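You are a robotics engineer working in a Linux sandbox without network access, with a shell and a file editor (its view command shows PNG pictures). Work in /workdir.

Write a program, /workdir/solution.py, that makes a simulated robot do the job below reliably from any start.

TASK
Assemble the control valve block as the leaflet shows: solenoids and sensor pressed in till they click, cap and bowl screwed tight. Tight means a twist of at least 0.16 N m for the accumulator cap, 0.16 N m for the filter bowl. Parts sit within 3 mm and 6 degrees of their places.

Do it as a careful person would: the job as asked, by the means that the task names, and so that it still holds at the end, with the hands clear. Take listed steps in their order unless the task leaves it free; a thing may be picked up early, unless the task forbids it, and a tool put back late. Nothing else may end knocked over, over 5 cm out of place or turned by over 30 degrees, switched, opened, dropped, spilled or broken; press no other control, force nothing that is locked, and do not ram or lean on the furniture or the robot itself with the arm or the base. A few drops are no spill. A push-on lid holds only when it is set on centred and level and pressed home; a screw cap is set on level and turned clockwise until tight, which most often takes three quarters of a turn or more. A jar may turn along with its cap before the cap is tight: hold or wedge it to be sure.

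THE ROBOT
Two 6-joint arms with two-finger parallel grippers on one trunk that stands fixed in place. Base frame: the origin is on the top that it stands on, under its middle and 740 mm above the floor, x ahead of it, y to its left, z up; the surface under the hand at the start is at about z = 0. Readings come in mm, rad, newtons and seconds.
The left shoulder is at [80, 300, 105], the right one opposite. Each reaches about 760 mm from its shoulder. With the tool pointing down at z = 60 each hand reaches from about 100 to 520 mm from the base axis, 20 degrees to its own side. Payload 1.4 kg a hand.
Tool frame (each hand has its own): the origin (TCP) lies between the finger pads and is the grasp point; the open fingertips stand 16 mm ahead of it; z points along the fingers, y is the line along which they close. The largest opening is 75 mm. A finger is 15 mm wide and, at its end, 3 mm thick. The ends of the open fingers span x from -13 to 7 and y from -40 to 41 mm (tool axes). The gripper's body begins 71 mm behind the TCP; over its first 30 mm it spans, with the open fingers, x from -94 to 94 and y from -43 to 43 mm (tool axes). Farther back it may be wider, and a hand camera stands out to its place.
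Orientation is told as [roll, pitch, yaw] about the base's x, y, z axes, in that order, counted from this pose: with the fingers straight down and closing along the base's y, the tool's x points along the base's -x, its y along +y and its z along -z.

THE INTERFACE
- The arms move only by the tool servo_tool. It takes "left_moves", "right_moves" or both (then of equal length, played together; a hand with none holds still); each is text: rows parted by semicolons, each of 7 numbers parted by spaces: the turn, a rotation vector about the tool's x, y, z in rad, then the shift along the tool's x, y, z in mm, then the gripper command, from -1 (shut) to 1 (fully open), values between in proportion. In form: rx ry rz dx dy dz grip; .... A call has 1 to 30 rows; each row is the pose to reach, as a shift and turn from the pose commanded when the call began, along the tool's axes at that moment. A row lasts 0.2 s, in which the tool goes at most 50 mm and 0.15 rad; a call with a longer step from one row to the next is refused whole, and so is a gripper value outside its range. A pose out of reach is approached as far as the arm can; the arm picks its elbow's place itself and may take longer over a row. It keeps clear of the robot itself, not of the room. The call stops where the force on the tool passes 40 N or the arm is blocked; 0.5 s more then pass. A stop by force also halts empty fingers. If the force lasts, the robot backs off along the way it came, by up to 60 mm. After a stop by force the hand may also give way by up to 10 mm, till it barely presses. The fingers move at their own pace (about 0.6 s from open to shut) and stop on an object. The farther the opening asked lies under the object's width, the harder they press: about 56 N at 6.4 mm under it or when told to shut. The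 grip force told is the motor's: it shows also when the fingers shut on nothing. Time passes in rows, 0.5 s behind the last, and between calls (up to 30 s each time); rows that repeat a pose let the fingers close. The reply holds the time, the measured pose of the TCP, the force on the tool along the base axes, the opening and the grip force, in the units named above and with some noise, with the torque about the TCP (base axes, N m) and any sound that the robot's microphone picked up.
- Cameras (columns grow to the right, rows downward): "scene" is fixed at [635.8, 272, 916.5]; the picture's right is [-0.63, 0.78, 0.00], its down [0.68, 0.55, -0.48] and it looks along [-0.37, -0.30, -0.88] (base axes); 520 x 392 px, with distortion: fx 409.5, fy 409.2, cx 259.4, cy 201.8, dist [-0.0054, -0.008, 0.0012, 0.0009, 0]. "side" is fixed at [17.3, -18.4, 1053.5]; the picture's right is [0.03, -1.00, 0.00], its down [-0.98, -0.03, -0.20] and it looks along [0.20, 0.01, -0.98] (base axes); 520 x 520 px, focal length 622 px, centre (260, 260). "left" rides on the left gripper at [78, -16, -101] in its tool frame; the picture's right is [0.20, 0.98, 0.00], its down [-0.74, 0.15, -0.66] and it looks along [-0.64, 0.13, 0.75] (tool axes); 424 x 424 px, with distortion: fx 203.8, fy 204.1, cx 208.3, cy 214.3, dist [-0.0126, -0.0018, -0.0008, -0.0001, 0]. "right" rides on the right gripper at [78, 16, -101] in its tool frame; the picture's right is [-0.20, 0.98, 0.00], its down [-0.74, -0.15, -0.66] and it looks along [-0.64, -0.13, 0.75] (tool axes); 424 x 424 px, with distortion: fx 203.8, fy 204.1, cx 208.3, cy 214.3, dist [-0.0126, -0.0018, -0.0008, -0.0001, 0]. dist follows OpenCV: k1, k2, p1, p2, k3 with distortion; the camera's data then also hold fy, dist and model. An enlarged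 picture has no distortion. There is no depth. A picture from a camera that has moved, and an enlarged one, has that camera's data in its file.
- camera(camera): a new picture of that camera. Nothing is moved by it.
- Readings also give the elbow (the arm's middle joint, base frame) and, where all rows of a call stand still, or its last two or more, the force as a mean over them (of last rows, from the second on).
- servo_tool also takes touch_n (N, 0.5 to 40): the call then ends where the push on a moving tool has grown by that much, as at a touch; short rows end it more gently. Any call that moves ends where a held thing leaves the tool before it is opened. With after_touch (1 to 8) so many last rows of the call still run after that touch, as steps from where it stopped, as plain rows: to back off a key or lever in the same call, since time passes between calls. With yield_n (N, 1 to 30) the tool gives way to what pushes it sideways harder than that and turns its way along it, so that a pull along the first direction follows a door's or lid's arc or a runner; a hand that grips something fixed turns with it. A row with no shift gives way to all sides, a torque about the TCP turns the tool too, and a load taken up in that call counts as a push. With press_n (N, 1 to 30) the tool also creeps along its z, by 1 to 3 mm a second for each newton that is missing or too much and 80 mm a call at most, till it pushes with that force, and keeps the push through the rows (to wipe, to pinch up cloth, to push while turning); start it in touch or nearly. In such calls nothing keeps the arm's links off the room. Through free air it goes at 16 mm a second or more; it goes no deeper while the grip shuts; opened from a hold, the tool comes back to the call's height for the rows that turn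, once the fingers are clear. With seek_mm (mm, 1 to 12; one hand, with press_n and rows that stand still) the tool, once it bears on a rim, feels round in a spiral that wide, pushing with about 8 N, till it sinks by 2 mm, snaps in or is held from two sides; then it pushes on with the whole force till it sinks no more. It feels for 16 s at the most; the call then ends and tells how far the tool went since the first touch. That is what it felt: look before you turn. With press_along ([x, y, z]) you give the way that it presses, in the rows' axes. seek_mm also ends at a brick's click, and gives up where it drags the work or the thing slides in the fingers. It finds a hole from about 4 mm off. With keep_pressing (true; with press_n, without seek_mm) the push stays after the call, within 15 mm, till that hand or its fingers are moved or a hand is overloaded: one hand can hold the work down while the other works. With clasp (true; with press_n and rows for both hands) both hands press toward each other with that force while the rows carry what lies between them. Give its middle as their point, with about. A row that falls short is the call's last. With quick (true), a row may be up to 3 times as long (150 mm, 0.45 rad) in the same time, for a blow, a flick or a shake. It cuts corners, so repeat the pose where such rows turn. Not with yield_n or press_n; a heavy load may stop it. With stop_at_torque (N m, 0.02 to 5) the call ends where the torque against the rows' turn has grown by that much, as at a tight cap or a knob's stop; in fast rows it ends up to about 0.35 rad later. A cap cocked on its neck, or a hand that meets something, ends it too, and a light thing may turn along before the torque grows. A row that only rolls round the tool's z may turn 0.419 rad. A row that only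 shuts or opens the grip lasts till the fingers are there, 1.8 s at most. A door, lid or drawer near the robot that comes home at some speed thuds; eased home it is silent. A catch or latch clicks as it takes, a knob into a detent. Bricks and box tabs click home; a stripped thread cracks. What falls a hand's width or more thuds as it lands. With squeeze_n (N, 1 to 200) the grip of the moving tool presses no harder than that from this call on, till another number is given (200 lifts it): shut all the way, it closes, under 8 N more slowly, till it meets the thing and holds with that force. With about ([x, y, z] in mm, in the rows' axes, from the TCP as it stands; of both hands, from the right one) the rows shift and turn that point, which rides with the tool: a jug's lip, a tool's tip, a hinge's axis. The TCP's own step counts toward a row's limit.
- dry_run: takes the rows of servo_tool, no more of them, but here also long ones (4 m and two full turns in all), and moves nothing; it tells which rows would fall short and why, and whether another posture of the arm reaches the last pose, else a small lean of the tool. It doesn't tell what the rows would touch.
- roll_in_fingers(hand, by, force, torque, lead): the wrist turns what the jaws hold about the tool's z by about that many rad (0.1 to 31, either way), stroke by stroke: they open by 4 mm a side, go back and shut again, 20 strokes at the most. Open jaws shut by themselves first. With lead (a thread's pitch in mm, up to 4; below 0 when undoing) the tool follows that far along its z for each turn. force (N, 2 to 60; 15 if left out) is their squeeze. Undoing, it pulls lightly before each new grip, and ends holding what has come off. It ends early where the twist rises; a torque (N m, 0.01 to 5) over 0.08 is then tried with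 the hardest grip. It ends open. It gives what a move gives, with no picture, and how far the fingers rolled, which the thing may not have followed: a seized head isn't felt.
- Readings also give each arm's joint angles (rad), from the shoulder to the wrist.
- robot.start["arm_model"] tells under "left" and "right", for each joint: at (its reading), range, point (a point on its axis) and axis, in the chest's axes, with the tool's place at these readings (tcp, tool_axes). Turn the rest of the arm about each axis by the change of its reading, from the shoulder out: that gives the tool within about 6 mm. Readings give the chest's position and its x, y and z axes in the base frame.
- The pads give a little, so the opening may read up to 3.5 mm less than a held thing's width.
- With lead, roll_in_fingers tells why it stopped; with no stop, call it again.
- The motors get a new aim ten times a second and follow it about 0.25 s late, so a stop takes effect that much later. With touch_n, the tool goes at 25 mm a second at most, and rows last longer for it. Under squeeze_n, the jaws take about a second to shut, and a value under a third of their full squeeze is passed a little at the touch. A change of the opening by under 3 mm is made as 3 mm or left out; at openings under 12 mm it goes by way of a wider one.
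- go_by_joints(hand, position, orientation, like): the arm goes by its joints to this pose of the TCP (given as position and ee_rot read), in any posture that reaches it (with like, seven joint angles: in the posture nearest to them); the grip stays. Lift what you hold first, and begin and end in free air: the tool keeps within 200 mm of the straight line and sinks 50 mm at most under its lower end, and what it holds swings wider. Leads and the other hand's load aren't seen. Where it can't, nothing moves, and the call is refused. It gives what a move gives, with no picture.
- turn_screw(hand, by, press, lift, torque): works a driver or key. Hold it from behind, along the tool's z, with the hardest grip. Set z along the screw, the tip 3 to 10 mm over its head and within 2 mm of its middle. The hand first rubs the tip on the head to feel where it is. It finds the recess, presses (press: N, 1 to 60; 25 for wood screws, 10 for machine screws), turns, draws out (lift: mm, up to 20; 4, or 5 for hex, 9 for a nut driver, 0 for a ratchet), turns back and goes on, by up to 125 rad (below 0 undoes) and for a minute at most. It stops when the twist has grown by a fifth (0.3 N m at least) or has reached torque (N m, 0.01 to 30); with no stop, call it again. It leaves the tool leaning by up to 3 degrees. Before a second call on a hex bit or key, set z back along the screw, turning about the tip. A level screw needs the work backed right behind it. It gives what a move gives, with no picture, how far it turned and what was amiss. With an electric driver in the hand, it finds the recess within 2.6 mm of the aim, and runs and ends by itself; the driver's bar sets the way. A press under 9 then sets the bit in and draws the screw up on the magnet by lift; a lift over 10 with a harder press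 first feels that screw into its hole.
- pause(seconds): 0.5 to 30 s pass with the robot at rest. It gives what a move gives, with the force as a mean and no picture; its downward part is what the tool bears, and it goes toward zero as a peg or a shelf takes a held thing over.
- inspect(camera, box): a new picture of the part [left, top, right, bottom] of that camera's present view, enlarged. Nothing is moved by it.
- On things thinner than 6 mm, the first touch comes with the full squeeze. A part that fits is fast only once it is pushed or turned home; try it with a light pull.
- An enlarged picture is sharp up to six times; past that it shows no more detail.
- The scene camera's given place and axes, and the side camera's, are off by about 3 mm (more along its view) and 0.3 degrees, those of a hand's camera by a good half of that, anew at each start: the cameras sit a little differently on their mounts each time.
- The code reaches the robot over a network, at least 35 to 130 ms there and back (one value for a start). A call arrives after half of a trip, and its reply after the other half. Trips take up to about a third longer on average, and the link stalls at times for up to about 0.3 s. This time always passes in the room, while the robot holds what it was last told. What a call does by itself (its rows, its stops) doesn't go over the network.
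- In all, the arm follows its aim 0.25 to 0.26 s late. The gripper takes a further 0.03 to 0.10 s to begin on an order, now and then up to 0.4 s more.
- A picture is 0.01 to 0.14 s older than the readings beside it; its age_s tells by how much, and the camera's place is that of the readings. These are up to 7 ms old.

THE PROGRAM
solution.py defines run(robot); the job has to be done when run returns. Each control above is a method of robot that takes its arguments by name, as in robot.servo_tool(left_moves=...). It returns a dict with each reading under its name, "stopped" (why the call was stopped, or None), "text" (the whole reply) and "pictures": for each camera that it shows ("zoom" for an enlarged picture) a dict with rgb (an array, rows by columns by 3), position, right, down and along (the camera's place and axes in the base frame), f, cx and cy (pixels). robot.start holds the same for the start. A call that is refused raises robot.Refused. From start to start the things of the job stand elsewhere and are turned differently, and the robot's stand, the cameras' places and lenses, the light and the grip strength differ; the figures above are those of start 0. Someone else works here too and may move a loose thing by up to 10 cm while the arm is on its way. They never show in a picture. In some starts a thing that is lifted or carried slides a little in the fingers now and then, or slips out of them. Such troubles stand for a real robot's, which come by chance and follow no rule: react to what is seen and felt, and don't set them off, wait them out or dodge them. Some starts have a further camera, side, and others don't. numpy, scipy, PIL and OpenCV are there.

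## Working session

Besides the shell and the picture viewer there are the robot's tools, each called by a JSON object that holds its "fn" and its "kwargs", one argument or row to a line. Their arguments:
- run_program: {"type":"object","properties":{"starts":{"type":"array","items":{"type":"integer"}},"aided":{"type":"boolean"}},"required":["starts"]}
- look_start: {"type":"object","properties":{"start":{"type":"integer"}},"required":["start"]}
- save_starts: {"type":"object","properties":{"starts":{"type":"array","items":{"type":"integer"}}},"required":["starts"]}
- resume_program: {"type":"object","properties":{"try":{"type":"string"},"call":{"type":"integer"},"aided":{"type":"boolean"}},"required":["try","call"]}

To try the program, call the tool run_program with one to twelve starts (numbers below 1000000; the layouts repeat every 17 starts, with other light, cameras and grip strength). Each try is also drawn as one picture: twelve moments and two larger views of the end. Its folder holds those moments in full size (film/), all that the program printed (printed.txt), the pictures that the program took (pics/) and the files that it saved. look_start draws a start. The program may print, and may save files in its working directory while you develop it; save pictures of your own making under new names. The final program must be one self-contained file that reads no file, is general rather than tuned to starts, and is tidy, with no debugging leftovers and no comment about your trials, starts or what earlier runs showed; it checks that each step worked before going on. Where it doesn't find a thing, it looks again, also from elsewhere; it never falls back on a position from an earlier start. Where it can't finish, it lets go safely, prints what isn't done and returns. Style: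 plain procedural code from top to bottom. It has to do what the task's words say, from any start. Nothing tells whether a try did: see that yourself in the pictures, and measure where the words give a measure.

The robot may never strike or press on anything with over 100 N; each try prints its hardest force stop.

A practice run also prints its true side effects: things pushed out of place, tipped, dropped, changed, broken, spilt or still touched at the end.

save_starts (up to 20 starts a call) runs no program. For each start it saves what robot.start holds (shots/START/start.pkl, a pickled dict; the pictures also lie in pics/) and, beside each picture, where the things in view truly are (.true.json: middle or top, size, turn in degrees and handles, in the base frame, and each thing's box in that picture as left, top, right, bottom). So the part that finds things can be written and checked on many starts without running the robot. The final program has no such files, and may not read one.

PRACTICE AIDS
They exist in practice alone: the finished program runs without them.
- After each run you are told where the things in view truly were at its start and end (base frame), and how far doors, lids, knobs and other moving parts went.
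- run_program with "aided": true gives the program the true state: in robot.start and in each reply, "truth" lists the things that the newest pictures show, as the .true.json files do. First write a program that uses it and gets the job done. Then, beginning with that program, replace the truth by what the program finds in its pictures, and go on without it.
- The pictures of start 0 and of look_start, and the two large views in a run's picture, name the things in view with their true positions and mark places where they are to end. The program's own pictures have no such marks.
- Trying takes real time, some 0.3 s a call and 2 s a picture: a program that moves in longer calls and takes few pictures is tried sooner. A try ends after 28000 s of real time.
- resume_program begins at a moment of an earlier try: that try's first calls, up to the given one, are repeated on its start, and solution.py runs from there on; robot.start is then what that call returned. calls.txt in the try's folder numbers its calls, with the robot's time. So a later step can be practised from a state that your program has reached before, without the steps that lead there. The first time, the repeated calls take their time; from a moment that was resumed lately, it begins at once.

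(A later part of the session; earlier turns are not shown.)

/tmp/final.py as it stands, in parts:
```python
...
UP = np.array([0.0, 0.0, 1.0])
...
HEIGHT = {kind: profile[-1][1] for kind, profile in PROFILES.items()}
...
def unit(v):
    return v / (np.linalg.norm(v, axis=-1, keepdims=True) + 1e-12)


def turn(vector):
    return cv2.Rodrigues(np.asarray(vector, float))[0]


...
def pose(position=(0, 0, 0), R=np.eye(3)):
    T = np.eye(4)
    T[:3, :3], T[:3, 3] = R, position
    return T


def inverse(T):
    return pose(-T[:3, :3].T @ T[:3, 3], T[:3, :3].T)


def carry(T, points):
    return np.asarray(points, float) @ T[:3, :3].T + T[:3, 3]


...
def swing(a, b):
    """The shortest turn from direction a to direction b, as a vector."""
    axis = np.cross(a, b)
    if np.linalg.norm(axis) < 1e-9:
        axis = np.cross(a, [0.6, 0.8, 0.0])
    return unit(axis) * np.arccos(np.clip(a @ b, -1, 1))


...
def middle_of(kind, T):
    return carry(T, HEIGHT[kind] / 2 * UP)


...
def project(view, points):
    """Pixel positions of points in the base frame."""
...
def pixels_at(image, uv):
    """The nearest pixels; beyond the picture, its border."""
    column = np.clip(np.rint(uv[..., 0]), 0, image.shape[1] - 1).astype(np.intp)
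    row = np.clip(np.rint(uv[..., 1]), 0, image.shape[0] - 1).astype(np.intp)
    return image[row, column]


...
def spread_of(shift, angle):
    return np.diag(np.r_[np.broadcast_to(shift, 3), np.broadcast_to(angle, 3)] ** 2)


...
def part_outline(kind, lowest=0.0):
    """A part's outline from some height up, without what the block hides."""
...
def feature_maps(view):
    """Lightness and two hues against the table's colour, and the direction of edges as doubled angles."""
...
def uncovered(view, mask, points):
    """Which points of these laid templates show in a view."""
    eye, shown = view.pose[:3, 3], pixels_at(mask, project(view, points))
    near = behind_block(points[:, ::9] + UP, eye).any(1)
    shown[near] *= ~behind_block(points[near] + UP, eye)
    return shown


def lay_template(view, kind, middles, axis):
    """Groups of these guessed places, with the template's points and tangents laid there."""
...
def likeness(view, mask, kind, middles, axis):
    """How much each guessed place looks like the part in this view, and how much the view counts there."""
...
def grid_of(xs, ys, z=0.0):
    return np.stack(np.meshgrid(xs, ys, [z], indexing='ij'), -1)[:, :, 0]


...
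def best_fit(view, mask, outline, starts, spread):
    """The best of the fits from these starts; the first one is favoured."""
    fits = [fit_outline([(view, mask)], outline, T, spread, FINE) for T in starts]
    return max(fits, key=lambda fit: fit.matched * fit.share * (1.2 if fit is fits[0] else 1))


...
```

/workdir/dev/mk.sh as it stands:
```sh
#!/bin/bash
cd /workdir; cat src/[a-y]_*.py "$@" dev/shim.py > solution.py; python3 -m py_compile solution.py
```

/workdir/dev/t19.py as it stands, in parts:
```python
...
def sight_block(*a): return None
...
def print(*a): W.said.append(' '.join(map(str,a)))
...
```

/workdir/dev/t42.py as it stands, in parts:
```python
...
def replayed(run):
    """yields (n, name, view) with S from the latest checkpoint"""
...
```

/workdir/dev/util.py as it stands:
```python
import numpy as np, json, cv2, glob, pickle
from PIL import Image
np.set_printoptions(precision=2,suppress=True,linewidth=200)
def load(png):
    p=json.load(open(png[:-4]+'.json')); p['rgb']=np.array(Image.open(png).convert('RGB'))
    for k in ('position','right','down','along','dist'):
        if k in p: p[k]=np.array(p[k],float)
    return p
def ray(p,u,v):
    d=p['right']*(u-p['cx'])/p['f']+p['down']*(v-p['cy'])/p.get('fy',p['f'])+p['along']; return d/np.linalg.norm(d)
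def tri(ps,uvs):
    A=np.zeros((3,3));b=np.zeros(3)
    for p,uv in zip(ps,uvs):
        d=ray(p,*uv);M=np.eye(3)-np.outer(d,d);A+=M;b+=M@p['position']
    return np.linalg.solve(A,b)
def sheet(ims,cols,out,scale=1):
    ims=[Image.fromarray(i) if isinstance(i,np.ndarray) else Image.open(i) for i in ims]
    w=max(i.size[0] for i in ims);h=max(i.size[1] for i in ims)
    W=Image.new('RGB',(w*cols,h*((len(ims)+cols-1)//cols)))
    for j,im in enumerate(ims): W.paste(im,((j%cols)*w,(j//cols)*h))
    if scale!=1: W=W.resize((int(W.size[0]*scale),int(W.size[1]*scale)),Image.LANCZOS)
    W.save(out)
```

```bash
cd /workdir; cat src/f_work.py
```

```text
# ---------------------------------------------------------------- taking a part

def check_hold(hand, view):
    """Measure how the part lies in the fingers; it may have slid or swung."""
    arm, here = S.arms[hand], hand_pose(hand)
    outline, T = part_outline(arm.held.kind), here @ arm.hold
    spread = spread_of(1.5, 0.02)
    starts = [raised(T, -slid) for slid in (0, 3, 6, 9, -3)]
    fit = best_fit(view, view.free, outline, starts, spread)
    if fit.share < 0.7:
        starts = [turned_about(shifted(each, aside * here[:3, 0]), carry(here, TIP / 2), angle * here[:3, 1])
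                  for each in starts for aside in (0, 3, -3) for angle in (0, 0.1, -0.1, 0.2, -0.2, 0.3, -0.3)]
        other = best_fit(view, view.free, outline, starts, spread)
        fit = other if other.share > fit.share + 0.08 else fit
    note('hold', 'change', difference(fit.pose, T)[:3] @ here[:3, :3], difference(fit.pose, T)[3:] @ here[:3, :3] * 57, 'share %.2f' % fit.share, fit.matched, 'w', arm.width)
    if fit.share > 0.5:
        arm.hold = inverse(here) @ fit.pose


def take(part, grasp):
    """Take a part with this grasp, corrected by what the camera shows on the way down, and lift it."""
    hand, kind, planned = grasp.hand, part.kind, part.pose
    arm, above = S.arms[hand], top_of(part) - carry(grasp.pose, TIP)[2]

    def in_view(T):
        return share_in_view(hand, hand_pose(hand), part_hull(kind, T), part) > 0.7

    def goal():
        T = turned_about(grasp.pose, planned[:3, 3], swing(planned[:3, 2], part.pose[:3, 2]))
        return shifted(T, part.pose[:3, 3] - planned[:3, 3])

    go_to(hand, over(part, grasp), grasp.opening)
    if in_view(part.pose):
        place_at(part, examine(hand, part, 6))
    if part.pose is None:
        raise Trouble('the %s is not where it was' % kind)
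    if reach_margin(hand, goal()) < -0.03 or hand_gap(hand, goal(), arm.width, posts(skip=part)) < -1:
        raise Trouble('the %s needs another grasp' % kind)
    settle(hand, raised(goal(), above + 8), (grasp.opening - grasp.width) / 9)
    move(hand, raised(goal(), 3))
    T = examine(hand, part, 3) if in_view(part.pose) else None
    part.pose = part.pose if T is None or T[:3, 2] @ planned[:3, 2] < 0.9 else T
    settle(hand, raised(goal(), 1), 0.8)
    set_grip(hand, 0)
    note('width', arm.width)
    if not min(grasp.width, WIDTH[kind]) - 4.5 < arm.width < grasp.width + 1.5:
        set_grip(hand, grasp.opening)
        raise Trouble('the fingers missed the %s' % kind)
    arm.held, arm.hold, part.pose = part, inverse(hand_pose(hand)) @ part.pose, None
    rise(hand, 40)
    if in_view(hand_pose(hand) @ arm.hold):
        check_hold(hand, close_up(hand, kind, hand_pose(hand) @ arm.hold))


def lower(hand, start, depth):
    """Lower the tool from a pose by so much, or till it is held up. Gives how far it has come."""
    aim, aside = max(0.0, start[2, 3] - hand_pose(hand)[2, 3]), np.zeros(3)
    while True:
        way = hand_pose(hand)[:3, 3] - start[:3, 3]
        note('   lower', way, 'lag %.1f' % (aim + way[2]), S.arms[hand].force)
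        if -way[2] > depth - 1 or aim + way[2] > 6:
            return -way[2]
        aim += np.clip(depth + way[2], 2, 4)
        aside = np.clip(aside - 0.3 * way * [1, 1, 0], -1.5, 1.5)
        move(hand, shifted(start, aside - aim * UP), 3)


def let_go(hand, T, opening=8.0):
    """Ease off, open the fingers and draw them up off the part, which is then at T."""
    arm = S.arms[hand]
    move(hand, hand_pose(hand))
    part, arm.held = arm.held, None
    place_at(part, T)
    set_grip(hand, max(arm.width, WIDTH[part.kind]) + opening)
    rise(hand, top_of(part) + 18 - carry(hand_pose(hand), TIP)[2])


def set_down(hand, quarters=0, *first):
    """Set the held part on the table, so many quarter turns from upright if that can be done."""
    arm, part = S.arms[hand], S.arms[hand].held

    def choose(first):
        arm.held = None
        found = next(chain(*[landings(hand, part, arm.hold, turns, 2.5, first) for turns in (quarters, 0, 1, 2)]), None)
        arm.held = part
        if found is None:
            raise Trouble('there is no place for the %s' % part.kind)
        return found

    way, landing = choose(first)
    S.tried_spots.append(way[0])
    travel(hand, raised(landing, 30))
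    check_hold(hand, close_up(hand, part.kind, hand_pose(hand) @ arm.hold))
    same, landing = choose([way])
    if same[0] is not way[0]:
        travel(hand, raised(landing, 30))
    settle(hand, raised(landing, 12), 1.5)
    lower(hand, raised(landing, 12), 22)
    note('set down', (hand_pose(hand) @ arm.hold)[:3, 3], (hand_pose(hand) @ arm.hold)[:3, 2])
    let_go(hand, at_rest(part.kind, hand_pose(hand) @ arm.hold), WIDE)


# ---------------------------------------------------------------- putting it in

def seat_of(kind, place):
    """A part's place on the block, with heights over the block's face.

    Those of its foot: at the first rim, safely inside, when let go, and home. sunk is how much of it is hidden then.
    """
    first, inside, free, home, sunk = {
        'piston': (10, 5, -5, -12, 23), 'cap': (22, 9, 2, 0, 0), 'cartridge': (10, 5, 1, 0, 11),
        'bowl': (45, 9, 2, 0, 0), 'sensor': (0, -3, -7, -12, 12), 'solenoid': (16, -1.5, -4, -6, 6),
    }.get(kind, (0, -22, -33, -40, 38))
    return SimpleNamespace(kind=kind, place=np.array([*place, 0.0]), first=first, inside=inside, free=free, home=home,
                           sunk=sunk, part=None)


def seated(seat, level):
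    return block_pose() @ pose(seat.place + level * UP)


def posts_round(seat):
    """What stands in the way round a seat."""
    cylinders = posts(skip=seat.part)
    return cylinders[np.linalg.norm(cylinders[:, :2] - seated(seat, 0)[:2, 3], axis=1) > 3]


def pose_for(hand, block, foot):
    """The tool pose, yawed as it is now, that stands the held part upright with its foot at a point of the block."""
    here = hand_pose(hand)
    T = here @ S.arms[hand].hold
    here = turned_about(here, T[:3, 3], swing(T[:3, 2], block[:3, 2]))
    return shifted(here, carry(block, foot) - T[:3, 3])


def regard(hand, seat):
    """Look at the held part and its seat together. Gives the block's pose as seen from here."""
    arm = S.arms[hand]
    kind, T = arm.held.kind, hand_pose(hand) @ arm.hold
    whole = snap(hand)
    mouth = carry(block_pose(), seat.place + seat.first * UP)
    close = snap(hand, (carry(T, 0.8 * HEIGHT[kind] * UP) + mouth) / 2, HEIGHT[kind] + 45)
    block = sight_block(whole, [close], [SimpleNamespace(kind=kind, pose=T)])
    check_hold(hand, close)
    note('regard', None if block is None else difference(block, block_pose()) * [1, 1, 1, 57, 57, 57])
    return block_pose() if block is None else block


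def feel_round(hand):
    """Circle the tool a little while what it holds bears on a rim."""
    aim, angles = S.arms[hand].aim, np.arange(1, 27) * np.pi / 4
    spiral = [shifted(aim, min(1.5 + a / 6, 4) * about_z(a)[:, 0]) for a in angles]
    send(hand, spiral + [aim, aim], pushing=True)


def insert(hand, seat):
    """Bring the held part into its seat. Gives the height of its foot."""
    arm = S.arms[hand]
    part, arm.held = arm.held, None
    T = best_place(hand, part, seat, carry(inverse(arm.hold), TIP)[2], lean_for(arm.hold))[1]
    arm.held = part
    if T is None:
        raise Trouble('the %s cannot be put in as it is held' % part.kind)
    travel(hand, raised(T, seat.first - seat.home + 20))
    block, top = regard(hand, seat), seat.first + 4
    for aside in [np.zeros(3)] * 2 + list(circle((0, 0, 0), 1.5, 4)[0]):
        settle(hand, pose_for(hand, block, seat.place + (top + 1) * UP), 1.0)
        block = regard(hand, seat)
        start = pose_for(hand, block, seat.place + aside + top * UP)
        settle(hand, start)
        level = top - lower(hand, start, top - seat.free)
        if level >= seat.inside:
            note('level %.1f' % level, 'FEEL')
            feel_round(hand)
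            level = top - lower(hand, start, top - seat.free)
        note('level %.1f' % level, 'STALL' if level >= seat.inside else '')
        if level < seat.inside:
            return level
        move(hand, start)
    raise Trouble('the %s does not go in' % part.kind)


def seated_level(hand, seat):
    """How high the foot of a part stands in its seat; None if it is not seen upright there."""
    whole, close = snap(hand), close_up(hand, seat.kind, seated(seat, seat.home + 4))
    block = sight_block(whole, [close])
    block = block_pose() if block is None else block
    starts = [block @ pose(seat.place + z * UP) for z in np.arange(seat.home, max(seat.inside, seat.home + 11), 2.5)]
    fit = best_fit(close, clear_mask(close, seat.part), part_outline(seat.kind, seat.sunk), starts,
                   spread_of([1, 1, 2], [0.02, 0.02, 1e-4]))
    T = inverse(block) @ fit.pose
    note('seat', seat.kind, T[:3, 3] - seat.place - seat.home * UP, T[:2, 2] * 57, 'share %.2f' % fit.share, fit.matched)
    if fit.share < 0.62 or tilt_of(T) > 0.08 or np.hypot(*(T[:3, 3] - seat.place)[:2]) > 2.5:
        return None
    seat.part.pose, seat.part.fitted = seated(seat, T[2, 3]), True
    return T[2, 3]


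def checked_level(hand, seat):
    level = seated_level(hand, seat)
    if level is None:
        raise Trouble('the %s does not sit in its place' % seat.kind)
    return level


def look_again(seat):
    """After a trouble: the level of the part if it is in its seat after all, or else None."""
    part, points = seat.part, part_hull(seat.kind, seated(seat, seat.home))
    if np.linalg.norm((part.last - points.mean(0))[:2]) > (130 if part.pose is None else 40):
        return None
    look = best_look(points[points[:, 2] > BLOCK_TOP + NECK_TOP], part)
    if look is None:
        raise Trouble('the place of the %s cannot be seen' % seat.kind)
    go_to(*look)
    level = seated_level(look[0], seat)
    if level is None:
        part.pose, part.fitted = None, False
    return level


def press_top(seat, level, force):
    """Press on a part in its seat with the shut fingers. Gives the hand."""
    tip = carry(seated(seat, level), HEIGHT[seat.kind] * UP)
    ways = [(*best_yaw(hand, tip, lean, 0, (-8, 20), posts_round(seat)), hand) for hand in HANDS for lean in (0.1, 0.3)]
    _, T, hand = max(ways, key=lambda way: way[0] - np.linalg.norm(tip - arm_base(way[2])) / 50)
    if T is None:
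        raise Trouble('there is no room to press the %s' % seat.kind)
    go_to(hand, raised(T, 20))
    sighted(hand)
    T = shifted(T, carry(seated(seat, level), HEIGHT[seat.kind] * UP) - tip)
    settle(hand, raised(T, 6), 0.8)
    lower(hand, raised(T, 6), 6 + level - seat.home)
    push_down(hand, force)
    rise(hand, 35)
    return hand


# ---------------------------------------------------------------- screwing

PITCH = 1.5
TIGHT = 0.45        # N m; well over what is asked, since the joints' friction shows in the reading


def plan_strokes(seat, tip):
    """The hand, its lean and the yaws from which and to which it can turn a part about the upright."""
    cylinders, best = posts_round(seat), (0, None)
    for lean in (0.0, 0.15, 0.3):
        for hand in sorted(HANDS, key=lambda h: np.linalg.norm(tip - arm_base(h))):
            first = None
            for yaw in np.arange(1.6, -1.61, -0.1):
                good = merit_of(hand, stance(hand, tip, yaw, lean), WIDTH[seat.kind] + 12, (0, 8), cylinders) > 6
                first = None if not good else yaw if first is None else first
                if good and first - yaw > best[0] + 0.3 * (best[1] is not None and best[1][:2] != (hand, lean)):
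                    best = (first - yaw, (hand, lean, first, yaw))
    if best[0] < 0.6:
        raise Trouble('there is no room to turn the %s' % seat.kind)
    return best[1]


def stroke(hand, tip, lean, first, last):
    """Turn what the fingers hold clockwise, bearing lightly on it. Gives the twist at the end."""
    arm, yaw = S.arms[hand], first
    while yaw > last and arm.torque[2] < TIGHT:
        yaw -= 0.3 if arm.torque[2] < 0.11 else 0.04
        yaw = max(yaw, last)
        T = stance(hand, tip - (2.5 + PITCH * (first - yaw) / (2 * np.pi)) * UP, yaw, lean)
        reply = follow(hand, [T], 10)
        note('   turn %.2f' % yaw, difference(T, hand_pose(hand))[[0, 1, 2, 5]] * [1, 1, 1, 1000], arm.torque[2], arm.force, arm.width)
        if reply['stopped']:
            raise Trouble('the turn was stopped')
    twist = arm.torque[2]
    move(hand, hand_pose(hand))
    return twist


def screw_tight(seat, level):
    """Screw a cap or bowl down, stroke by stroke, till it is both tight and home."""
    height, width = GRASPS[seat.kind][0] + 1, WIDTH[seat.kind]
    hand, lean, first, last = plan_strokes(seat, carry(seated(seat, 0), height * UP))
    note('screw', hand, lean, first, last)
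    top = stance(hand, carry(seated(seat, level), HEIGHT[seat.kind] * UP), first, lean)
    go_to(hand, within_reach(hand, raised(top, 18)), width + 12)
    settle(hand, within_reach(hand, raised(top, 6)), 1.5)
    for _ in range(int(36 / (first - last)) + 1):
        tip = carry(seated(seat, level), height * UP)
        follow(hand, arc(hand, hand_pose(hand), stance(hand, tip, first, lean)), 14)
        settle(hand, stance(hand, tip, first, lean), 1.0)
        set_grip(hand, 0)
        twist = stroke(hand, tip, lean, first, last) if abs(S.arms[hand].width - width) < 4 else 0.0
        set_grip(hand, width + 12)
        level = checked_level(hand, seat)
        if twist >= TIGHT and level < seat.home + 3:
            rise(hand, HEIGHT[seat.kind] - height + 18)
            return
    raise Trouble('the %s does not get tight' % seat.kind)


# ---------------------------------------------------------------- the job

STEPS = [('piston', ACCUMULATOR), ('cap', ACCUMULATOR), ('cartridge', FILTER), ('bowl', FILTER),
         ('sensor', SENSOR_PORT), *BORES.items(), *[('solenoid', place) for place in BORES.values()]]
SCREWED, PRESSED = ('cap', 'bowl'), ('sensor', 'solenoid')
LIGHT, FIRM, HARD = 10.0, 23.0, 31.0        # N


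def loose_parts():
    return [part for part in S.parts if not part.fitted]


def fetch(seat):
    """Get a part for this seat into a hand that can put it in, by way of the table if need be. Gives the hand."""
    part = min([part for part in loose_parts() if part.kind == seat.kind],
               key=lambda part: (part.pose is not None, np.linalg.norm(part.last - seated(seat, 0)[:3, 3])))
    seat.part = part
    for _ in range(4):
        locate(part)
        plan = plan_fetch(part, seat)
        if plan is None:
            for other in loose_parts():
                if other is not part and np.linalg.norm(other.last - part.last) < 110:
                    locate(other)
            raise Trouble('the %s cannot be reached' % seat.kind)
        grasp, *landing = plan
        note('=====', seat.kind, grasp.hand, joint_angles(grasp.hand, grasp.pose), grasp.opening - grasp.width, 'lean %.2f' % lean_for(inverse(grasp.pose) @ part.pose), landing)
        take(part, grasp)
        if not landing:
            return grasp.hand
        set_down(grasp.hand, *landing)
    raise Trouble('the %s does not stay upright' % seat.kind)


def is_home(seat, level):
    return level <= seat.home + 2.5 and (S.clicked or seat.kind not in PRESSED)


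def fit_part(seat):
    """Do what is still missing at a seat, and check it."""
    level = None if seat.part is None else look_again(seat)
    if level is None:
        hand = fetch(seat)
        S.clicked = False
        level = insert(hand, seat)
        if seat.kind in PRESSED:
            push_down(hand, FIRM)
        let_go(hand, seated(seat, level if seat.kind in SCREWED else seat.home))
        level = checked_level(hand, seat)
    if seat.kind in SCREWED:
        screw_tight(seat, level)
    elif not is_home(seat, level):
        hand = press_top(seat, level, HARD if seat.kind in PRESSED else LIGHT)
        if not is_home(seat, checked_level(hand, seat)):
            raise Trouble('the %s does not go home' % seat.kind)


def get_clear():
    """After a step has failed: ease off, draw the hand up, and set down what it holds."""
    hand = S.working
    arm = S.arms[hand]
    ease_off(hand)
    if arm.held is None and arm.grip < arm.width - 5:
        set_grip(hand, min(arm.width + 12, 75))
    lowest = carry(hand_pose(hand), TIP)[2] - (0 if arm.held is None else 45)
    rise(hand, np.clip(125 - lowest, 5, 90))
    if arm.held is not None:
        set_down(hand)


def put_down_here():
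    """The last resort for what the hand still holds: lower it till it rests on something, and let go."""
    hand = S.working
    arm, here = S.arms[hand], hand_pose(hand)
    if arm.held is not None:
        lower(hand, here, part_hull(arm.held.kind, here @ arm.hold)[:, 2].min() + 5)
        let_go(hand, hand_pose(hand) @ arm.hold, WIDE)


def worked(action, *arguments):
    checkpoint()
    try:
        action(*arguments)
        return True
    except Exception as trouble:
        print('Trouble:', trouble)
        note('TROUBLE', trouble, '' if isinstance(trouble, Trouble) else _tb.format_exc())
        return False


def attempt(action, *arguments, tries):
    """Try an action so many times, getting clear after each trouble. Gives whether it worked."""
    for _ in range(tries):
        if worked(action, *arguments):
            return True
        if not any(worked(remedy) for remedy in [get_clear] * 3 + [put_down_here] * 2):
            break
    return False


def run(robot):
    begin(robot)
    seats = [seat_of(kind, place) for kind, place in STEPS]
    if attempt(survey, tries=2):
        note('block', S.estimate[:3], len(S.holders))
        while seats and attempt(fit_part, seats[0], tries=8):
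            seats.pop(0)
    attempt(park, S.working, tries=2)
    print('Not done: ' + ', '.join(seat.kind for seat in seats) if seats else 'All parts are fitted.')
```

```bash
cd /workdir; python3 dev/final.py /workdir/solution.py; wc -l solution.py; grep -n "note(\|checkpoint" solution.py | head; cat dev/t45.py; cat dev/t44.py
```

```text
unused top: ['run']
unused local search_rings {'merit'}
unused local sight_block {'eye', 'T'}
undefined attempt {'tries'}
unused attrs {None} 2002 lines
2001 solution.py
"""t45 run:call:kind ... : new look_at on a logged (whole, close) pair; call = the close-up's"""
from t42 import *
ims=[]
for spec in sys.argv[1:]:
    run,n,kind=spec.split(':'); n=int(n)
    l=[x for x in open('/workdir/runs/%s/notes.txt'%run) if x.startswith('%d measure %s'%(n,kind))][0]
    moved,mid,ax=[np.array(x.split(),float) for x in re.findall(r'\[(.*?)\]',l)]; ax=unit(ax); mid=mid-moved
    for k,name,v in replayed(run):
        if name=='camera': whole=v
        if k==n: break
    sight_block(whole,[v])
    part=[p for p in S.parts if p.kind==kind and not p.fitted][0]
    place_at(part,pose(mid-ax*HEIGHT[kind]/2,turn(swing(UP,ax))))
    ns.update(best_look=lambda *a:('left',None),go_to=lambda *a:None,sighted=lambda h:whole,close_up=lambda *a:v,notice_moves=lambda *a:None,note=lambda *a:print('  ',*a))
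    print(spec); t=time.time(); look_at(part); print('  ->',None if part.pose is None else (middle_of(kind,part.pose),part.pose[:3,2]),'%.0fs'%(time.time()-t))
    pts=np.zeros((0,3)) if part.pose is None else carry(part.pose,part_outline(kind)(part.pose,v.pose[:3,3])[0])
    ims.append(cv2.resize(draw(ns,v,pts,scale=1),(400,400)))
sheet(ims,4,'/tmp/a.png',.85)
"""t44 run [first last]: replay the logged searches, list the candidates"""
from t42 import *
run=sys.argv[1]; lo,hi=(int(sys.argv[2]),int(sys.argv[3])) if len(sys.argv)>2 else (0,9999)
L={}
for l in open('/workdir/runs/%s/notes.txt'%run):
    m=re.match(r'(\d+) search (\w+) \[(.*?)\] (\d+) (\d+)',l)
    if m and lo<=int(m[1])<=hi: L[int(m[1])]=(m[2],np.array(m[3].split(),float),int(m[4]),int(m[5]))
views=[]
for n,name,v in replayed(run):
    if n>hi: break
    if name=='camera': views.append(v)
    if n in L:
        kind,c,reach,k=L[n]; vs=views[-k:]
        for p in S.parts:
            if p.kind==kind and not p.fitted and kind!='solenoid': p.pose=None
        print(n,kind,c,reach,k); tried=[]; t=time.time()
        last=[None]; ns['note']=lambda *a: last.__setitem__(0,a)
        for T in likely_poses(vs,kind,*table_grid(3,c,reach),(0,)):
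            m=middle_of(kind,T)
            if all(np.linalg.norm(m-o)>20 for o in tried):
                tried.append(m); print('   ',*last[0][2:])
                if len(tried)>7: break
        print('   %.0fs'%(time.time()-t))
```

{"fn": "run_program", "kwargs": {
  "starts": [87,88,89,90]
}}

```text
start 87: the program ran to its end; ended at 1261 s after 878 calls; force stops 0; side effects: none; picture: runs/038_start87/film.png
truly, at the start (base frame, mm): green valve spool middle [445.0, 89.0, 28.0], turned -59.0 degrees; red valve spool middle [260.0, 375.0, 32.0], turned -90.0 degrees; blue valve spool middle [336.0, 274.0, 28.0], turned -1.0 degrees; yellow valve spool middle [260.0, 335.0, 32.0], turned -90.0 degrees; accumulator piston middle [178.0, 152.0, 17.0], turned -48.0 degrees; filter cartridge middle [526.0, 359.0, 23.0], turned 41.0 degrees; shift solenoid middle [335.0, -129.0, 27.0], turned -61.0 degrees; shift solenoid middle [432.0, -57.0, 27.0], turned -170.0 degrees; shift solenoid middle [103.0, -43.0, 27.0], turned 63.0 degrees; shift solenoid middle [91.0, -147.0, 27.0], turned 106.0 degrees; accumulator cap middle [442.0, 38.0, 14.0], turned -95.0 degrees; filter bowl middle [335.0, 453.0, 26.0], turned 145.0 degrees; pressure sensor middle [179.0, 41.0, 22.0], turned 3.0 degrees; small seal box middle [635.0, -370.0, 24.0], turned -92.0 degrees; small seal bin middle [653.0, -370.0, 38.0], turned -91.0 degrees; small plug box middle [635.0, -500.0, 24.0], turned -90.0 degrees
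truly, at the end (base frame, mm): green valve spool middle [278.0, 131.0, 44.0], turned -68.0 degrees; red valve spool middle [278.0, 77.0, 44.0], turned -130.0 degrees; blue valve spool middle [278.0, 23.0, 44.0], turned -48.0 degrees; yellow valve spool middle [278.0, -31.0, 44.0], turned -158.0 degrees; accumulator piston middle [340.0, 125.0, 61.0], turned -41.0 degrees; shift solenoid middle [278.0, 23.0, 77.0], turned -37.0 degrees; shift solenoid middle [278.0, 131.0, 77.0], turned 144.0 degrees; shift solenoid middle [278.0, 77.0, 77.0], turned 44.0 degrees; shift solenoid middle [278.0, -31.0, 77.0], turned 127.0 degrees; accumulator cap middle [340.0, 125.0, 70.0], turned -41.0 degrees; filter bowl middle [340.0, 42.0, 82.0], turned 73.0 degrees; pressure sensor middle [340.0, -32.0, 66.0], turned 11.0 degrees; small plug box middle [635.0, -500.0, 24.0], turned -90.0 degrees; small seal box middle [635.0, -370.0, 24.0], turned -92.0 degrees; small plug bin middle [653.0, -500.0, 38.0], turned -89.0 degrees
Trouble: the solenoid slipped out of the fingers
All parts are fitted.

start 88: the program ran to its end; ended at 1224 s after 878 calls; force stops 0; side effects: none; picture: runs/038_start88/film.png
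truly, at the start (base frame, mm): green valve spool middle [143.0, 198.0, 28.0], turned -107.0 degrees; red valve spool middle [260.0, 475.0, 32.0], turned -90.0 degrees; blue valve spool middle [324.0, 368.0, 28.0], turned 77.0 degrees; yellow valve spool middle [260.0, 435.0, 32.0], turned -90.0 degrees; accumulator piston middle [387.0, 553.0, 17.0], turned 36.0 degrees; filter cartridge middle [186.0, 184.0, 23.0], turned -162.0 degrees; shift solenoid middle [208.0, -140.0, 27.0], turned -77.0 degrees; shift solenoid middle [400.0, 181.0, 27.0], turned 122.0 degrees; shift solenoid middle [305.0, -65.0, 27.0], turned -124.0 degrees; shift solenoid middle [221.0, -50.0, 27.0], turned 155.0 degrees; accumulator cap middle [465.0, 152.0, 14.0], turned 60.0 degrees; filter bowl middle [559.0, 492.0, 26.0], turned -144.0 degrees; pressure sensor middle [446.0, -119.0, 22.0], turned -78.0 degrees; small seal box middle [635.0, -270.0, 24.0], turned -92.0 degrees; small plug box middle [635.0, -400.0, 24.0], turned -90.0 degrees; small seal bin middle [653.0, -270.0, 38.0], turned -91.0 degrees
truly, at the end (base frame, mm): green valve spool middle [278.0, 231.0, 44.0], turned -118.0 degrees; red valve spool middle [278.0, 177.0, 44.0], turned 166.0 degrees; blue valve spool middle [278.0, 123.0, 44.0], turned 14.0 degrees; yellow valve spool middle [278.0, 69.0, 44.0], turned -169.0 degrees; accumulator piston middle [340.0, 225.0, 61.0], turned -17.0 degrees; filter cartridge middle [340.0, 142.0, 79.0], turned 177.0 degrees; shift solenoid middle [278.0, 69.0, 77.0], turned -78.0 degrees; shift solenoid middle [278.0, 231.0, 77.0], turned 106.0 degrees; shift solenoid middle [278.0, 123.0, 77.0], turned -46.0 degrees; shift solenoid middle [278.0, 177.0, 77.0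], turned 155.0 degrees; accumulator cap middle [340.0, 225.0, 70.0], turned 65.0 degrees; filter bowl middle [340.0, 142.0, 82.0], turned 166.0 degrees; pressure sensor middle [340.0, 68.0, 66.0], turned -34.0 degrees; small plug box middle [635.0, -400.0, 24.0], turned -90.0 degrees; small plug bin middle [653.0, -400.0, 38.0], turned -89.0 degrees
Trouble: the solenoid is not where it was
All parts are fitted.

start 89: the program ran to its end; ended at 1307 s after 893 calls; force stops 0; side effects: none; picture: runs/038_start89/film.png
truly, at the start (base frame, mm): green valve spool middle [170.0, 249.0, 28.0], turned 70.0 degrees; red valve spool middle [260.0, 275.0, 32.0], turned -90.0 degrees; blue valve spool middle [155.0, -32.0, 28.0], turned 36.0 degrees; yellow valve spool middle [260.0, 235.0, 32.0], turned -90.0 degrees; accumulator piston middle [442.0, 199.0, 17.0], turned 94.0 degrees; filter cartridge middle [247.0, 341.0, 23.0], turned -48.0 degrees; shift solenoid middle [222.0, -175.0, 27.0], turned -9.0 degrees; shift solenoid middle [481.0, -278.0, 27.0], turned -169.0 degrees; shift solenoid middle [408.0, -387.0, 27.0], turned -29.0 degrees; shift solenoid middle [450.0, -94.0, 27.0], turned -9.0 degrees; accumulator cap middle [185.0, 23.0, 14.0], turned -153.0 degrees; filter bowl middle [449.0, 321.0, 26.0], turned 167.0 degrees; pressure sensor middle [242.0, -353.0, 22.0], turned -98.0 degrees; small seal box middle [635.0, -470.0, 24.0], turned -92.0 degrees; small seal bin middle [653.0, -470.0, 38.0], turned -91.0 degrees; leaflet middle [609.0, 28.0, 133.0], turned -88.0 degrees
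truly, at the end (base frame, mm): green valve spool middle [278.0, 31.0, 44.0], turned -34.0 degrees; red valve spool middle [278.0, -23.0, 44.0], turned -148.0 degrees; blue valve spool middle [278.0, -77.0, 44.0], turned 52.0 degrees; yellow valve spool middle [278.0, -131.0, 44.0], turned -146.0 degrees; accumulator piston middle [340.0, 25.0, 61.0], turned 61.0 degrees; shift solenoid middle [278.0, -23.0, 77.0], turned 48.0 degrees; shift solenoid middle [278.0, -77.0, 77.0], turned -118.0 degrees; shift solenoid middle [278.0, -131.0, 77.0], turned 57.0 degrees; shift solenoid middle [278.0, 31.0, 77.0], turned -6.0 degrees; accumulator cap middle [340.0, 25.0, 70.0], turned -172.0 degrees; filter bowl middle [340.0, -58.0, 82.0], turned 111.0 degrees; pressure sensor middle [340.0, -132.0, 66.0], turned -93.0 degrees; small seal box middle [635.0, -470.0, 24.0], turned -92.0 degrees; small plug box middle [635.0, -600.0, 24.0], turned -90.0 degrees; small seal bin middle [653.0, -470.0, 38.0], turned -91.0 degrees; small plug bin middle [653.0, -600.0, 38.0], turned -89.0 degrees
Trouble: the cartridge slipped out of the fingers
All parts are fitted.

start 90: the program ran to its end; ended at 1246 s after 902 calls; force stops 0; side effects: none; picture: runs/038_start90/film.png
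truly, at the start (base frame, mm): green valve spool middle [463.0, 122.0, 28.0], turned 116.0 degrees; red valve spool middle [260.0, 375.0, 32.0], turned -90.0 degrees; blue valve spool middle [411.0, 189.0, 28.0], turned -116.0 degrees; yellow valve spool middle [260.0, 335.0, 32.0], turned -90.0 degrees; accumulator piston middle [360.0, 487.0, 17.0], turned -111.0 degrees; filter cartridge middle [463.0, 344.0, 23.0], turned -76.0 degrees; shift solenoid middle [253.0, -192.0, 27.0], turned -65.0 degrees; shift solenoid middle [212.0, 91.0, 27.0], turned -57.0 degrees; shift solenoid middle [314.0, -189.0, 27.0], turned 168.0 degrees; shift solenoid middle [474.0, -15.0, 27.0], turned 69.0 degrees; accumulator cap middle [183.0, 180.0, 14.0], turned 30.0 degrees; filter bowl middle [300.0, 213.0, 26.0], turned 103.0 degrees; pressure sensor middle [399.0, 6.0, 22.0], turned 135.0 degrees; small seal box middle [635.0, -370.0, 24.0], turned -92.0 degrees; small seal bin middle [653.0, -370.0, 38.0], turned -91.0 degrees; leaflet middle [634.0, 71.0, 133.0], turned -94.0 degrees
truly, at the end (base frame, mm): green valve spool middle [278.0, 131.0, 44.0], turned 109.0 degrees; red valve spool middle [278.0, 77.0, 44.0], turned -124.0 degrees; blue valve spool middle [278.0, 23.0, 44.0], turned -147.0 degrees; yellow valve spool middle [278.0, -31.0, 44.0], turned -172.0 degrees; accumulator piston middle [340.0, 125.0, 61.0], turned 177.0 degrees; filter cartridge middle [340.0, 42.0, 79.0], turned -125.0 degrees; shift solenoid middle [278.0, -31.0, 77.0], turned -27.0 degrees; shift solenoid middle [278.0, 131.0, 77.0], turned -92.0 degrees; shift solenoid middle [278.0, 23.0, 77.0], turned -151.0 degrees; shift solenoid middle [278.0, 77.0, 77.0], turned -163.0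 degrees; accumulator cap middle [340.0, 125.0, 70.0], turned 9.0 degrees; filter bowl middle [340.0, 42.0, 82.0], turned 149.0 degrees; pressure sensor middle [340.0, -32.0, 66.0], turned 84.0 degrees; small plug box middle [635.0, -500.0, 24.0], turned -90.0 degrees; small seal box middle [635.0, -370.0, 24.0], turned -92.0 degrees; small plug bin middle [653.0, -500.0, 38.0], turned -89.0 degrees
Trouble: the piston is not where it was
Trouble: the solenoid slipped out of the fingers
All parts are fitted.
```

View /workdir/runs/038_start89/film.png

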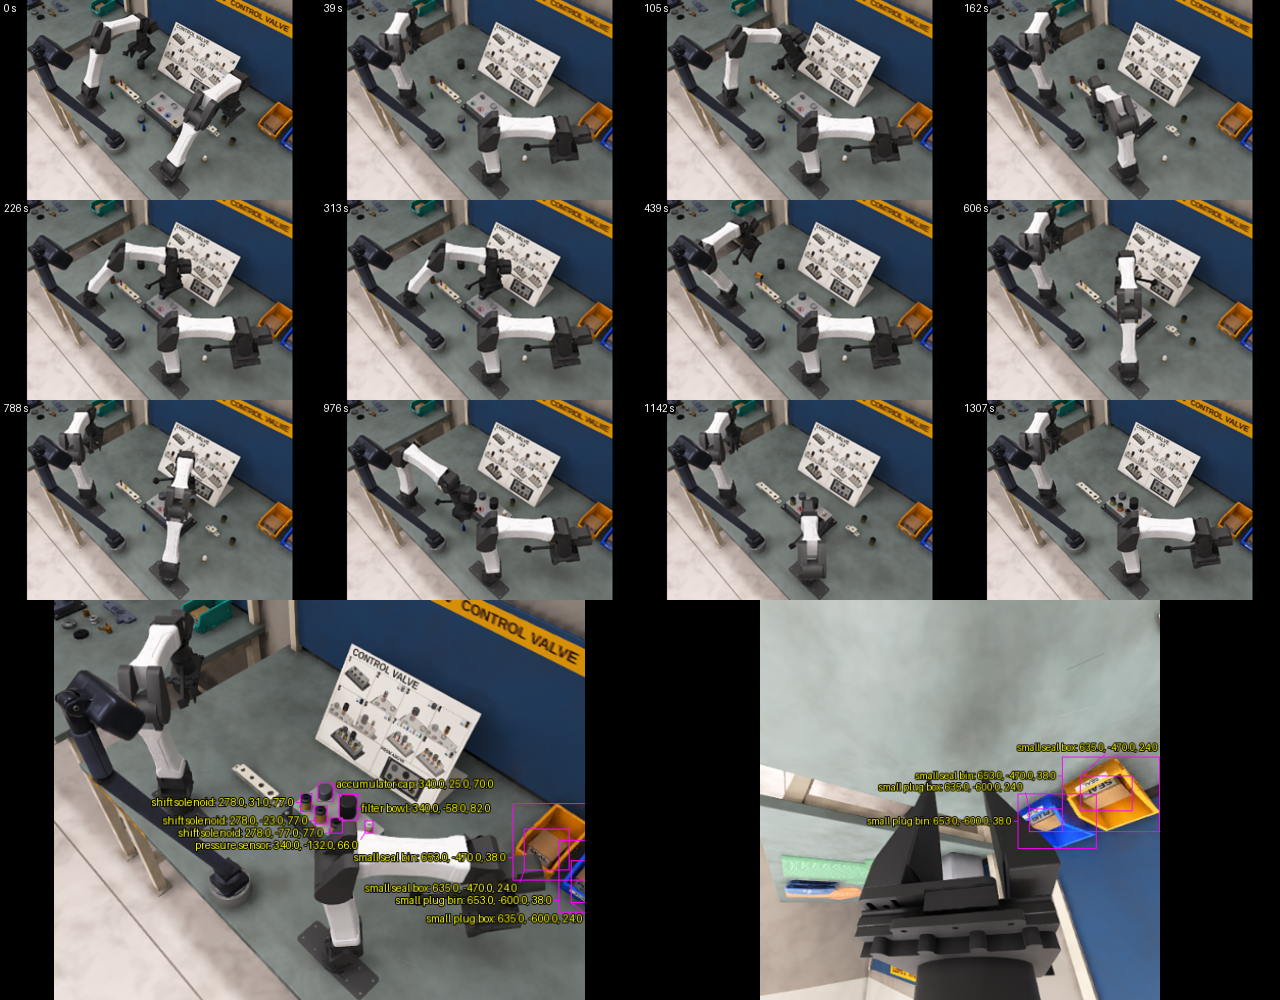

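```bash
cd /workdir; cp solution.py dev/final_038.py; cat dev/t42.py; cat dev/e12.py; cat dev/t46.py | head -40; cat dev/t47.py | head -40
```

```text
"""refit logged measures: share and least"""
from t40 import *
import re
def replayed(run):
    """yields (n, name, view) with S from the latest checkpoint"""
    d='/workdir/runs/'+run; states=sorted(int(f.split('_')[-1][:-4]) for f in glob.glob(d+'/state_*.pkl'))
    for n,name,kw,r in events(d):
        if n-1 in states: load(run,n-1)
        if n==0: continue
        if name in('camera','inspect'):
            v=make_view(kw['camera'],list(r['pictures'].values())[0]); yield n,name,v
        elif 'left_position' in r: take_readings(r)
if __name__=='__main__':
  for run in sys.argv[1:]:
    L={}
    for l in open('/workdir/runs/%s/notes.txt'%run):
        m=re.match(r'(\d+) measure (\w+) .* at \[(.*?)\] \[(.*?)\] share ([\d.]+)',l)
        if m: kind=m[2]; L.setdefault(int(m[1]),[]).append((kind,m[3],m[4],float(m[5])))
        m=re.match(r'(\d+) +other \[(.*?)\] \[(.*?)\] share ([\d.]+)',l)
        if m: L[int(m[1])].append((kind,m[2],m[3],float(m[4])))
    for n,name,v in replayed(run):
        if name=='inspect' and n in L and n>50:
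            kind,mid,ax,sh=max(L[n],key=lambda e:e[3])
            if sh<0.45: continue
            mid=np.array(mid.split(),float); ax=unit(np.array(ax.split(),float))
            T=pose(mid-ax*HEIGHT[kind]/2,turn(swing(UP,ax)))
            f=best_fit(v,v.free,part_outline(kind,RACK_DEPTH*(kind in BORES and T[2,2]>.7)),[T],spread_of(3,.05))
            print(run,n,kind,mid,ax,'logged %.2f share %.2f least %.2f'%(sh,f.share,f.least),f.matched,flush=True)

# practice harness: lets parts fall on purpose, to test the recovery on real falls
_rng = np.random.default_rng()
_due, _done = {}, set()
_send, _take2, _check_hold = send, take, check_hold
def take(part, grasp):
    _due.clear()
    if id(part) not in _done and _rng.random() < {"sensor": 1, "bowl": .8, "solenoid": .35}.get(part.kind, _CHANCE):
        _done.add(id(part)); _due[id(part)] = int(_rng.choice([1, 2, 3, 5, 6, 7, 8, 9, 10, 12]))
    _take2(part, grasp)
def send(hand, aims, pushing=False):
    arm = S.arms[hand]
    if arm.held is not None and id(arm.held) in _due:
        k = _due[id(arm.held)]
        if k >= len(aims):
            _due[id(arm.held)] -= len(aims)
        elif carry(arm.read, TIP)[2] < 200 and np.linalg.norm(aims[-1][:3, 3] - arm.aim[:3, 3]) > 25:
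            del _due[id(arm.held)]
            aims = (list(aims) + [aims[-1]] * 3)[:k + 3]
            rows = rows_for(hand, aims)[hand + '_moves'].split('; ')
            rows = rows[:k] + [r.rsplit(' ', 1)[0] + ' %.4f' % grip_value(arm.width + 14) for r in rows[k:]]
            take_readings(S.robot.servo_tool(**{hand + '_moves': '; '.join(rows)}))
            arm.aim = aims[-1]
            note('DROP', arm.held.kind, 'from about', aims[min(k + 1, len(aims) - 1)][:3, 3])
            _send(hand, [arm.aim] * 3)
            return _send(hand, [arm.aim] * 3)
        else:
            del _due[id(arm.held)]
    return _send(hand, aims, pushing)
_CHANCE = 0.6
def screw_tight(seat, level): pass
def run(robot):
    begin(robot)
    seats = [seat_of(kind, place) for kind, place in STEPS]
    if attempt(survey, tries=2):
        for seat in seats:
            if not attempt(fit_part, seat, tries=5):
                note('FAILED', seat.kind, seat.part.last, None if seat.part.pose is None else seat.part.pose[:3, 2])
                print('FAILED', seat.kind)
                if S.arms[S.working].held is not None: break
                seat.part.fitted = True
    attempt(park, S.working, tries=2)
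_print = print
def print(*a, **k):
    if not (a and a[0] == 'Trouble:'): _print(*a, **k)
from t42 import *
ims=[]
for run,n,mid,ax in (('036_start3',203,(500,200.9,15),(0,0,-1.)),('036_start1',123,(214,266.7,19.6),(.31,.08,-.95))):
    for k,name,v in replayed(run):
        if name=='camera': whole=v
        if k==n: break
    sight_block(whole,[v]); mid=np.array(mid,float); ax=unit(np.array(ax))
    T=pose(mid-ax*14,turn(swing(UP,ax)))
    def outline(T,eye):
        p,t=part_edges('cap',carry(inverse(T),eye)); k=np.hypot(*p[:,:2].T)>19
        return p[k],t[k],np.zeros((k.sum(),3))
    ray=unit(mid-v.pose[:3,3])
    f=best_fit(v,v.free,outline,[shifted(turned_about(T,mid,w),ray*d) for d in (0,4,-4,8,-8) for w in [np.zeros(3),*circle((0,0,0),.08,6)[0]]],spread_of(3,.1)); print(middle_of('cap',f.pose),f.pose[:3,2],f.share,f.matched, 'eye',carry(inverse(f.pose),v.pose[:3,3]))
    a=np.arange(0,2*np.pi,.01); r=np.arange(12,22,.025)
    P=np.stack([np.outer(r,np.cos(a)),np.outer(r,np.sin(a)),np.zeros((len(r),len(a)))],-1)
    im=cv2.remap(v.rgb,project(v,carry(f.pose,P)).astype(np.float32),None,cv2.INTER_CUBIC); im=np.clip(im*1.8,0,255).astype(np.uint8)
    for x in range(12,22): cv2.putText(im,str(x),(0,(x-12)*40+4),0,.4,(255,255,0)); im[(x-12)*40,20::12]=255
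    ims+=[im,cv2.resize(draw(ns,v,carry(f.pose,outline(f.pose,v.pose[:3,3])[0]),scale=1),(400,400))]
Image.fromarray(np.vstack([np.hstack(ims[:2]),np.hstack(ims[2:])])).save('/tmp/a.png')
from t19 import *
import builtins
for s in range(17):
    setup(s)
    for kind,place in STEPS[:4]:
        p=[p for p in S.parts if p.kind==kind][0]; p.pose=seated(seat_of(kind,place),seat_of(kind,place).home); p.fitted=True
    seat=seat_of('sensor',SENSOR_PORT); part=[p for p in S.parts if p.kind=='sensor'][0]
    builtins.print(s,S.estimate[:2],[(l,np.round([best_place(h,part,seat,30,l,15)[0] for h in HANDS]).tolist()) for l in (-.7,-.8,-.9,-1.0,-1.1,.9,1.0,1.12)])
```

```bash
cd /workdir/dev; cat t40.py | head -40; cat > t48.py <<'EOF'
"""tones of lying parts, from logged good measures"""
from t42 import *
import collections
out=collections.defaultdict(list); cases=[]
for run in sys.argv[1:]:
    L={}
    for l in open('/workdir/runs/%s/notes.txt'%run):
        m=re.match(r'(\d+) measure (\w+) .* at \[(.*?)\] \[(.*?)\] share ([\d.]+) (?:least ([\d.]+) )?(\d+)',l)
        if m and float(m[5])>0.8 and int(m[7])>60:
            ax=unit(np.array(m[4].split(),float))
            if ax[2]<0.7: L[int(m[1])]=(m[2],np.array(m[3].split(),float),ax)
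    for n,name,v in replayed(run):
        if name=='camera': whole=v; wn=n
        if name=='inspect' and n in L and n-wn<=1:
            kind,mid,ax=L[n]
            if sight_block(whole,[v]) is None: pass
            whole.pose=v.pose
            T=pose(mid-ax*HEIGHT[kind]/2,turn(swing(UP,ax)))
            f=best_fit(v,v.free,part_outline(kind),[T],spread_of(3,.05))
            if f.share<.75: continue
            T=f.pose; mid=middle_of(kind,T); ax=T[:3,2]
            maps=feature_maps(whole)
            for g,points,tang,spots,colours in lay_template(whole,kind,mid[None],ax):
                tones=pixels_at(maps.tones,project(whole,spots))[0]; free=uncovered(whole,whole.free,spots)[0]>0
                loc=carry(inverse(T),spots[0]); end=(np.abs(loc[:,2])<.3)|(np.abs(loc[:,2]-HEIGHT[kind])<.3)
                for c,t,e,fr in zip(colours,tones,end,free):
                    if fr: out[(c.split()[0],'lying' if abs(ax[2])<.7 else 'inverted','end' if e else 'side')].append(t)
            s=likeness(whole,whole.free,kind,mid[None]+grid_of(np.arange(-3,3.1,1.5),np.arange(-3,3.1,1.5)).reshape(-1,3),ax)[0].max()
            print(run,n,kind,mid,ax,'like %.2f'%s,flush=True)
import pickle; pickle.dump(dict(out),open('/tmp/tones_%s.pkl'%sys.argv[1],'wb'))
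EOF
cd /workdir; sh dev/mk.sh; cp dev/final_038.py /tmp/keep.py; cd dev; grep -n "solution" util.py t19.py t40.py fake.py | head; (timeout 560 python3 t48.py 037_start0 037_start4 037_start6 037_start7 036_start1 036_start3 > /tmp/o1.txt 2>&1 &) ; timeout 560 python3 t48.py 037_start9 037_start11 037_start14 037_start33 036_start10 036_start12 > /tmp/o2.txt 2>&1; sleep 5; cat /tmp/o1.txt /tmp/o2.txt | awk '{print $3, $NF}' | sort | awk '{a[$1]=a[$1]" "$2} END{for(k in a) print k, a[k]}'
```

```text
"""t40 run state kind : why can a part not be planned"""
from replay import *
np.set_printoptions(precision=2,suppress=True,linewidth=200)
ns=build(); g=globals(); g.update({k:v for k,v in ns.items() if not k.startswith('__')})
def load(run,n):
    vars(S).clear(); vars(S).update(pickle.load(open('/workdir/runs/%s/state_%s.pkl'%(run,n),'rb'))); S.shunned=[]
if __name__=='__main__':
    load(sys.argv[1],sys.argv[2]); kind=sys.argv[3]
    part=[p for p in S.parts if p.kind==kind][0]; seat=[seat_of(k,p) for k,p in STEPS if k==kind][0]; seat.part=part
    print(middle_of(kind,part.pose),part.pose[:3,2],'holders',len(S.holders), 'near',S.holders[np.linalg.norm(S.holders-middle_of(kind,part.pose),axis=1)<45].round().tolist())
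    for op in (WIDE,NARROW):
        t=time.time(); P=grasps_for(part,op); print(op,len(P),'grasps',time.time()-t)
        for G in P[:6]:
            hold=inverse(G.pose)@part.pose
            print('  ',G.hand,G.pose[:3,2],'ends',by_ends(hold),'h %.0f'%carry(inverse(hold),TIP)[2],'lean %.2f'%lean_for(hold),'gap %.1f'%hand_gap(G.hand,G.pose,G.opening,posts(skip=part)),[len(list(islice(landings(G.hand,part,hold,q),50))) for q in (0,1)])
        for q in (0,1):
            t=time.time(); r=plan_shift(part,seat,P,q); print('  shift',q,r and r[0].hand,time.time()-t)
fake.py:4:import solution as m
solenoid  0.30 0.31 0.39 0.39 0.41 0.42 0.45 0.46 0.46 0.46 0.47 0.48 0.48 0.48 0.51 0.51 0.52 0.52 0.53 0.53 0.53 0.54 0.54 0.54 0.55 0.57 0.57 0.58 0.61 0.61 0.62 0.62
red  0.44 0.45 0.46 0.49 0.49 0.50 0.50 0.50 0.50 0.51 0.52 0.52 0.52 0.52 0.52 0.53 0.53 0.53 0.53 0.54 0.54 0.55 0.55 0.56 0.56 0.56 0.57 0.57 0.57 0.57 0.58 0.58 0.61
cartridge  0.14 0.17 0.31 0.32 0.36 0.41 0.45 0.47 0.54 0.57 0.58 0.67
yellow  0.22 0.22 0.23 0.31 0.32 0.32 0.33 0.35 0.35 0.37 0.38 0.38 0.39 0.41 0.42 0.43 0.44 0.46 0.52 0.56 0.57 0.60 0.62 0.62 0.62 0.63 0.69 0.72
piston  0.15 0.18 0.20 0.21 0.21 0.22 0.24 0.30 0.33 0.39 0.40 0.42 0.42
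sensor  0.26 0.26 0.31 0.33 0.33 0.33 0.34 0.35 0.35 0.36 0.36 0.37 0.37 0.38 0.38 0.38 0.39 0.39 0.40 0.40 0.41 0.41 0.41 0.42 0.42 0.43 0.43 0.43 0.43 0.44 0.44 0.44 0.44 0.44 0.44 0.44 0.44 0.45 0.45 0.45 0.45 0.45 0.46 0.46 0.46 0.46 0.47 0.47 0.47 0.47 0.47 0.47 0.48 0.48 0.48 0.48 0.48 0.48 0.49 0.49 0.49 0.49 0.49 0.50 0.50 0.50 0.50 0.51 0.51 0.51 0.51 0.52 0.52 0.53 0.53 0.54 0.55 0.59
bowl  0.00 0.58 0.58 0.60 0.61 0.64 0.65 0.71 0.71 0.73
green  0.29 0.34 0.40 0.43 0.46 0.48 0.51 0.56 0.60 0.63 0.64 0.66 0.70
blue  0.39 0.46 0.47 0.47 0.47 0.48 0.48 0.48 0.49 0.49 0.53 0.54 0.55 0.56 0.60 0.65 0.66 0.68 0.70 0.70
```

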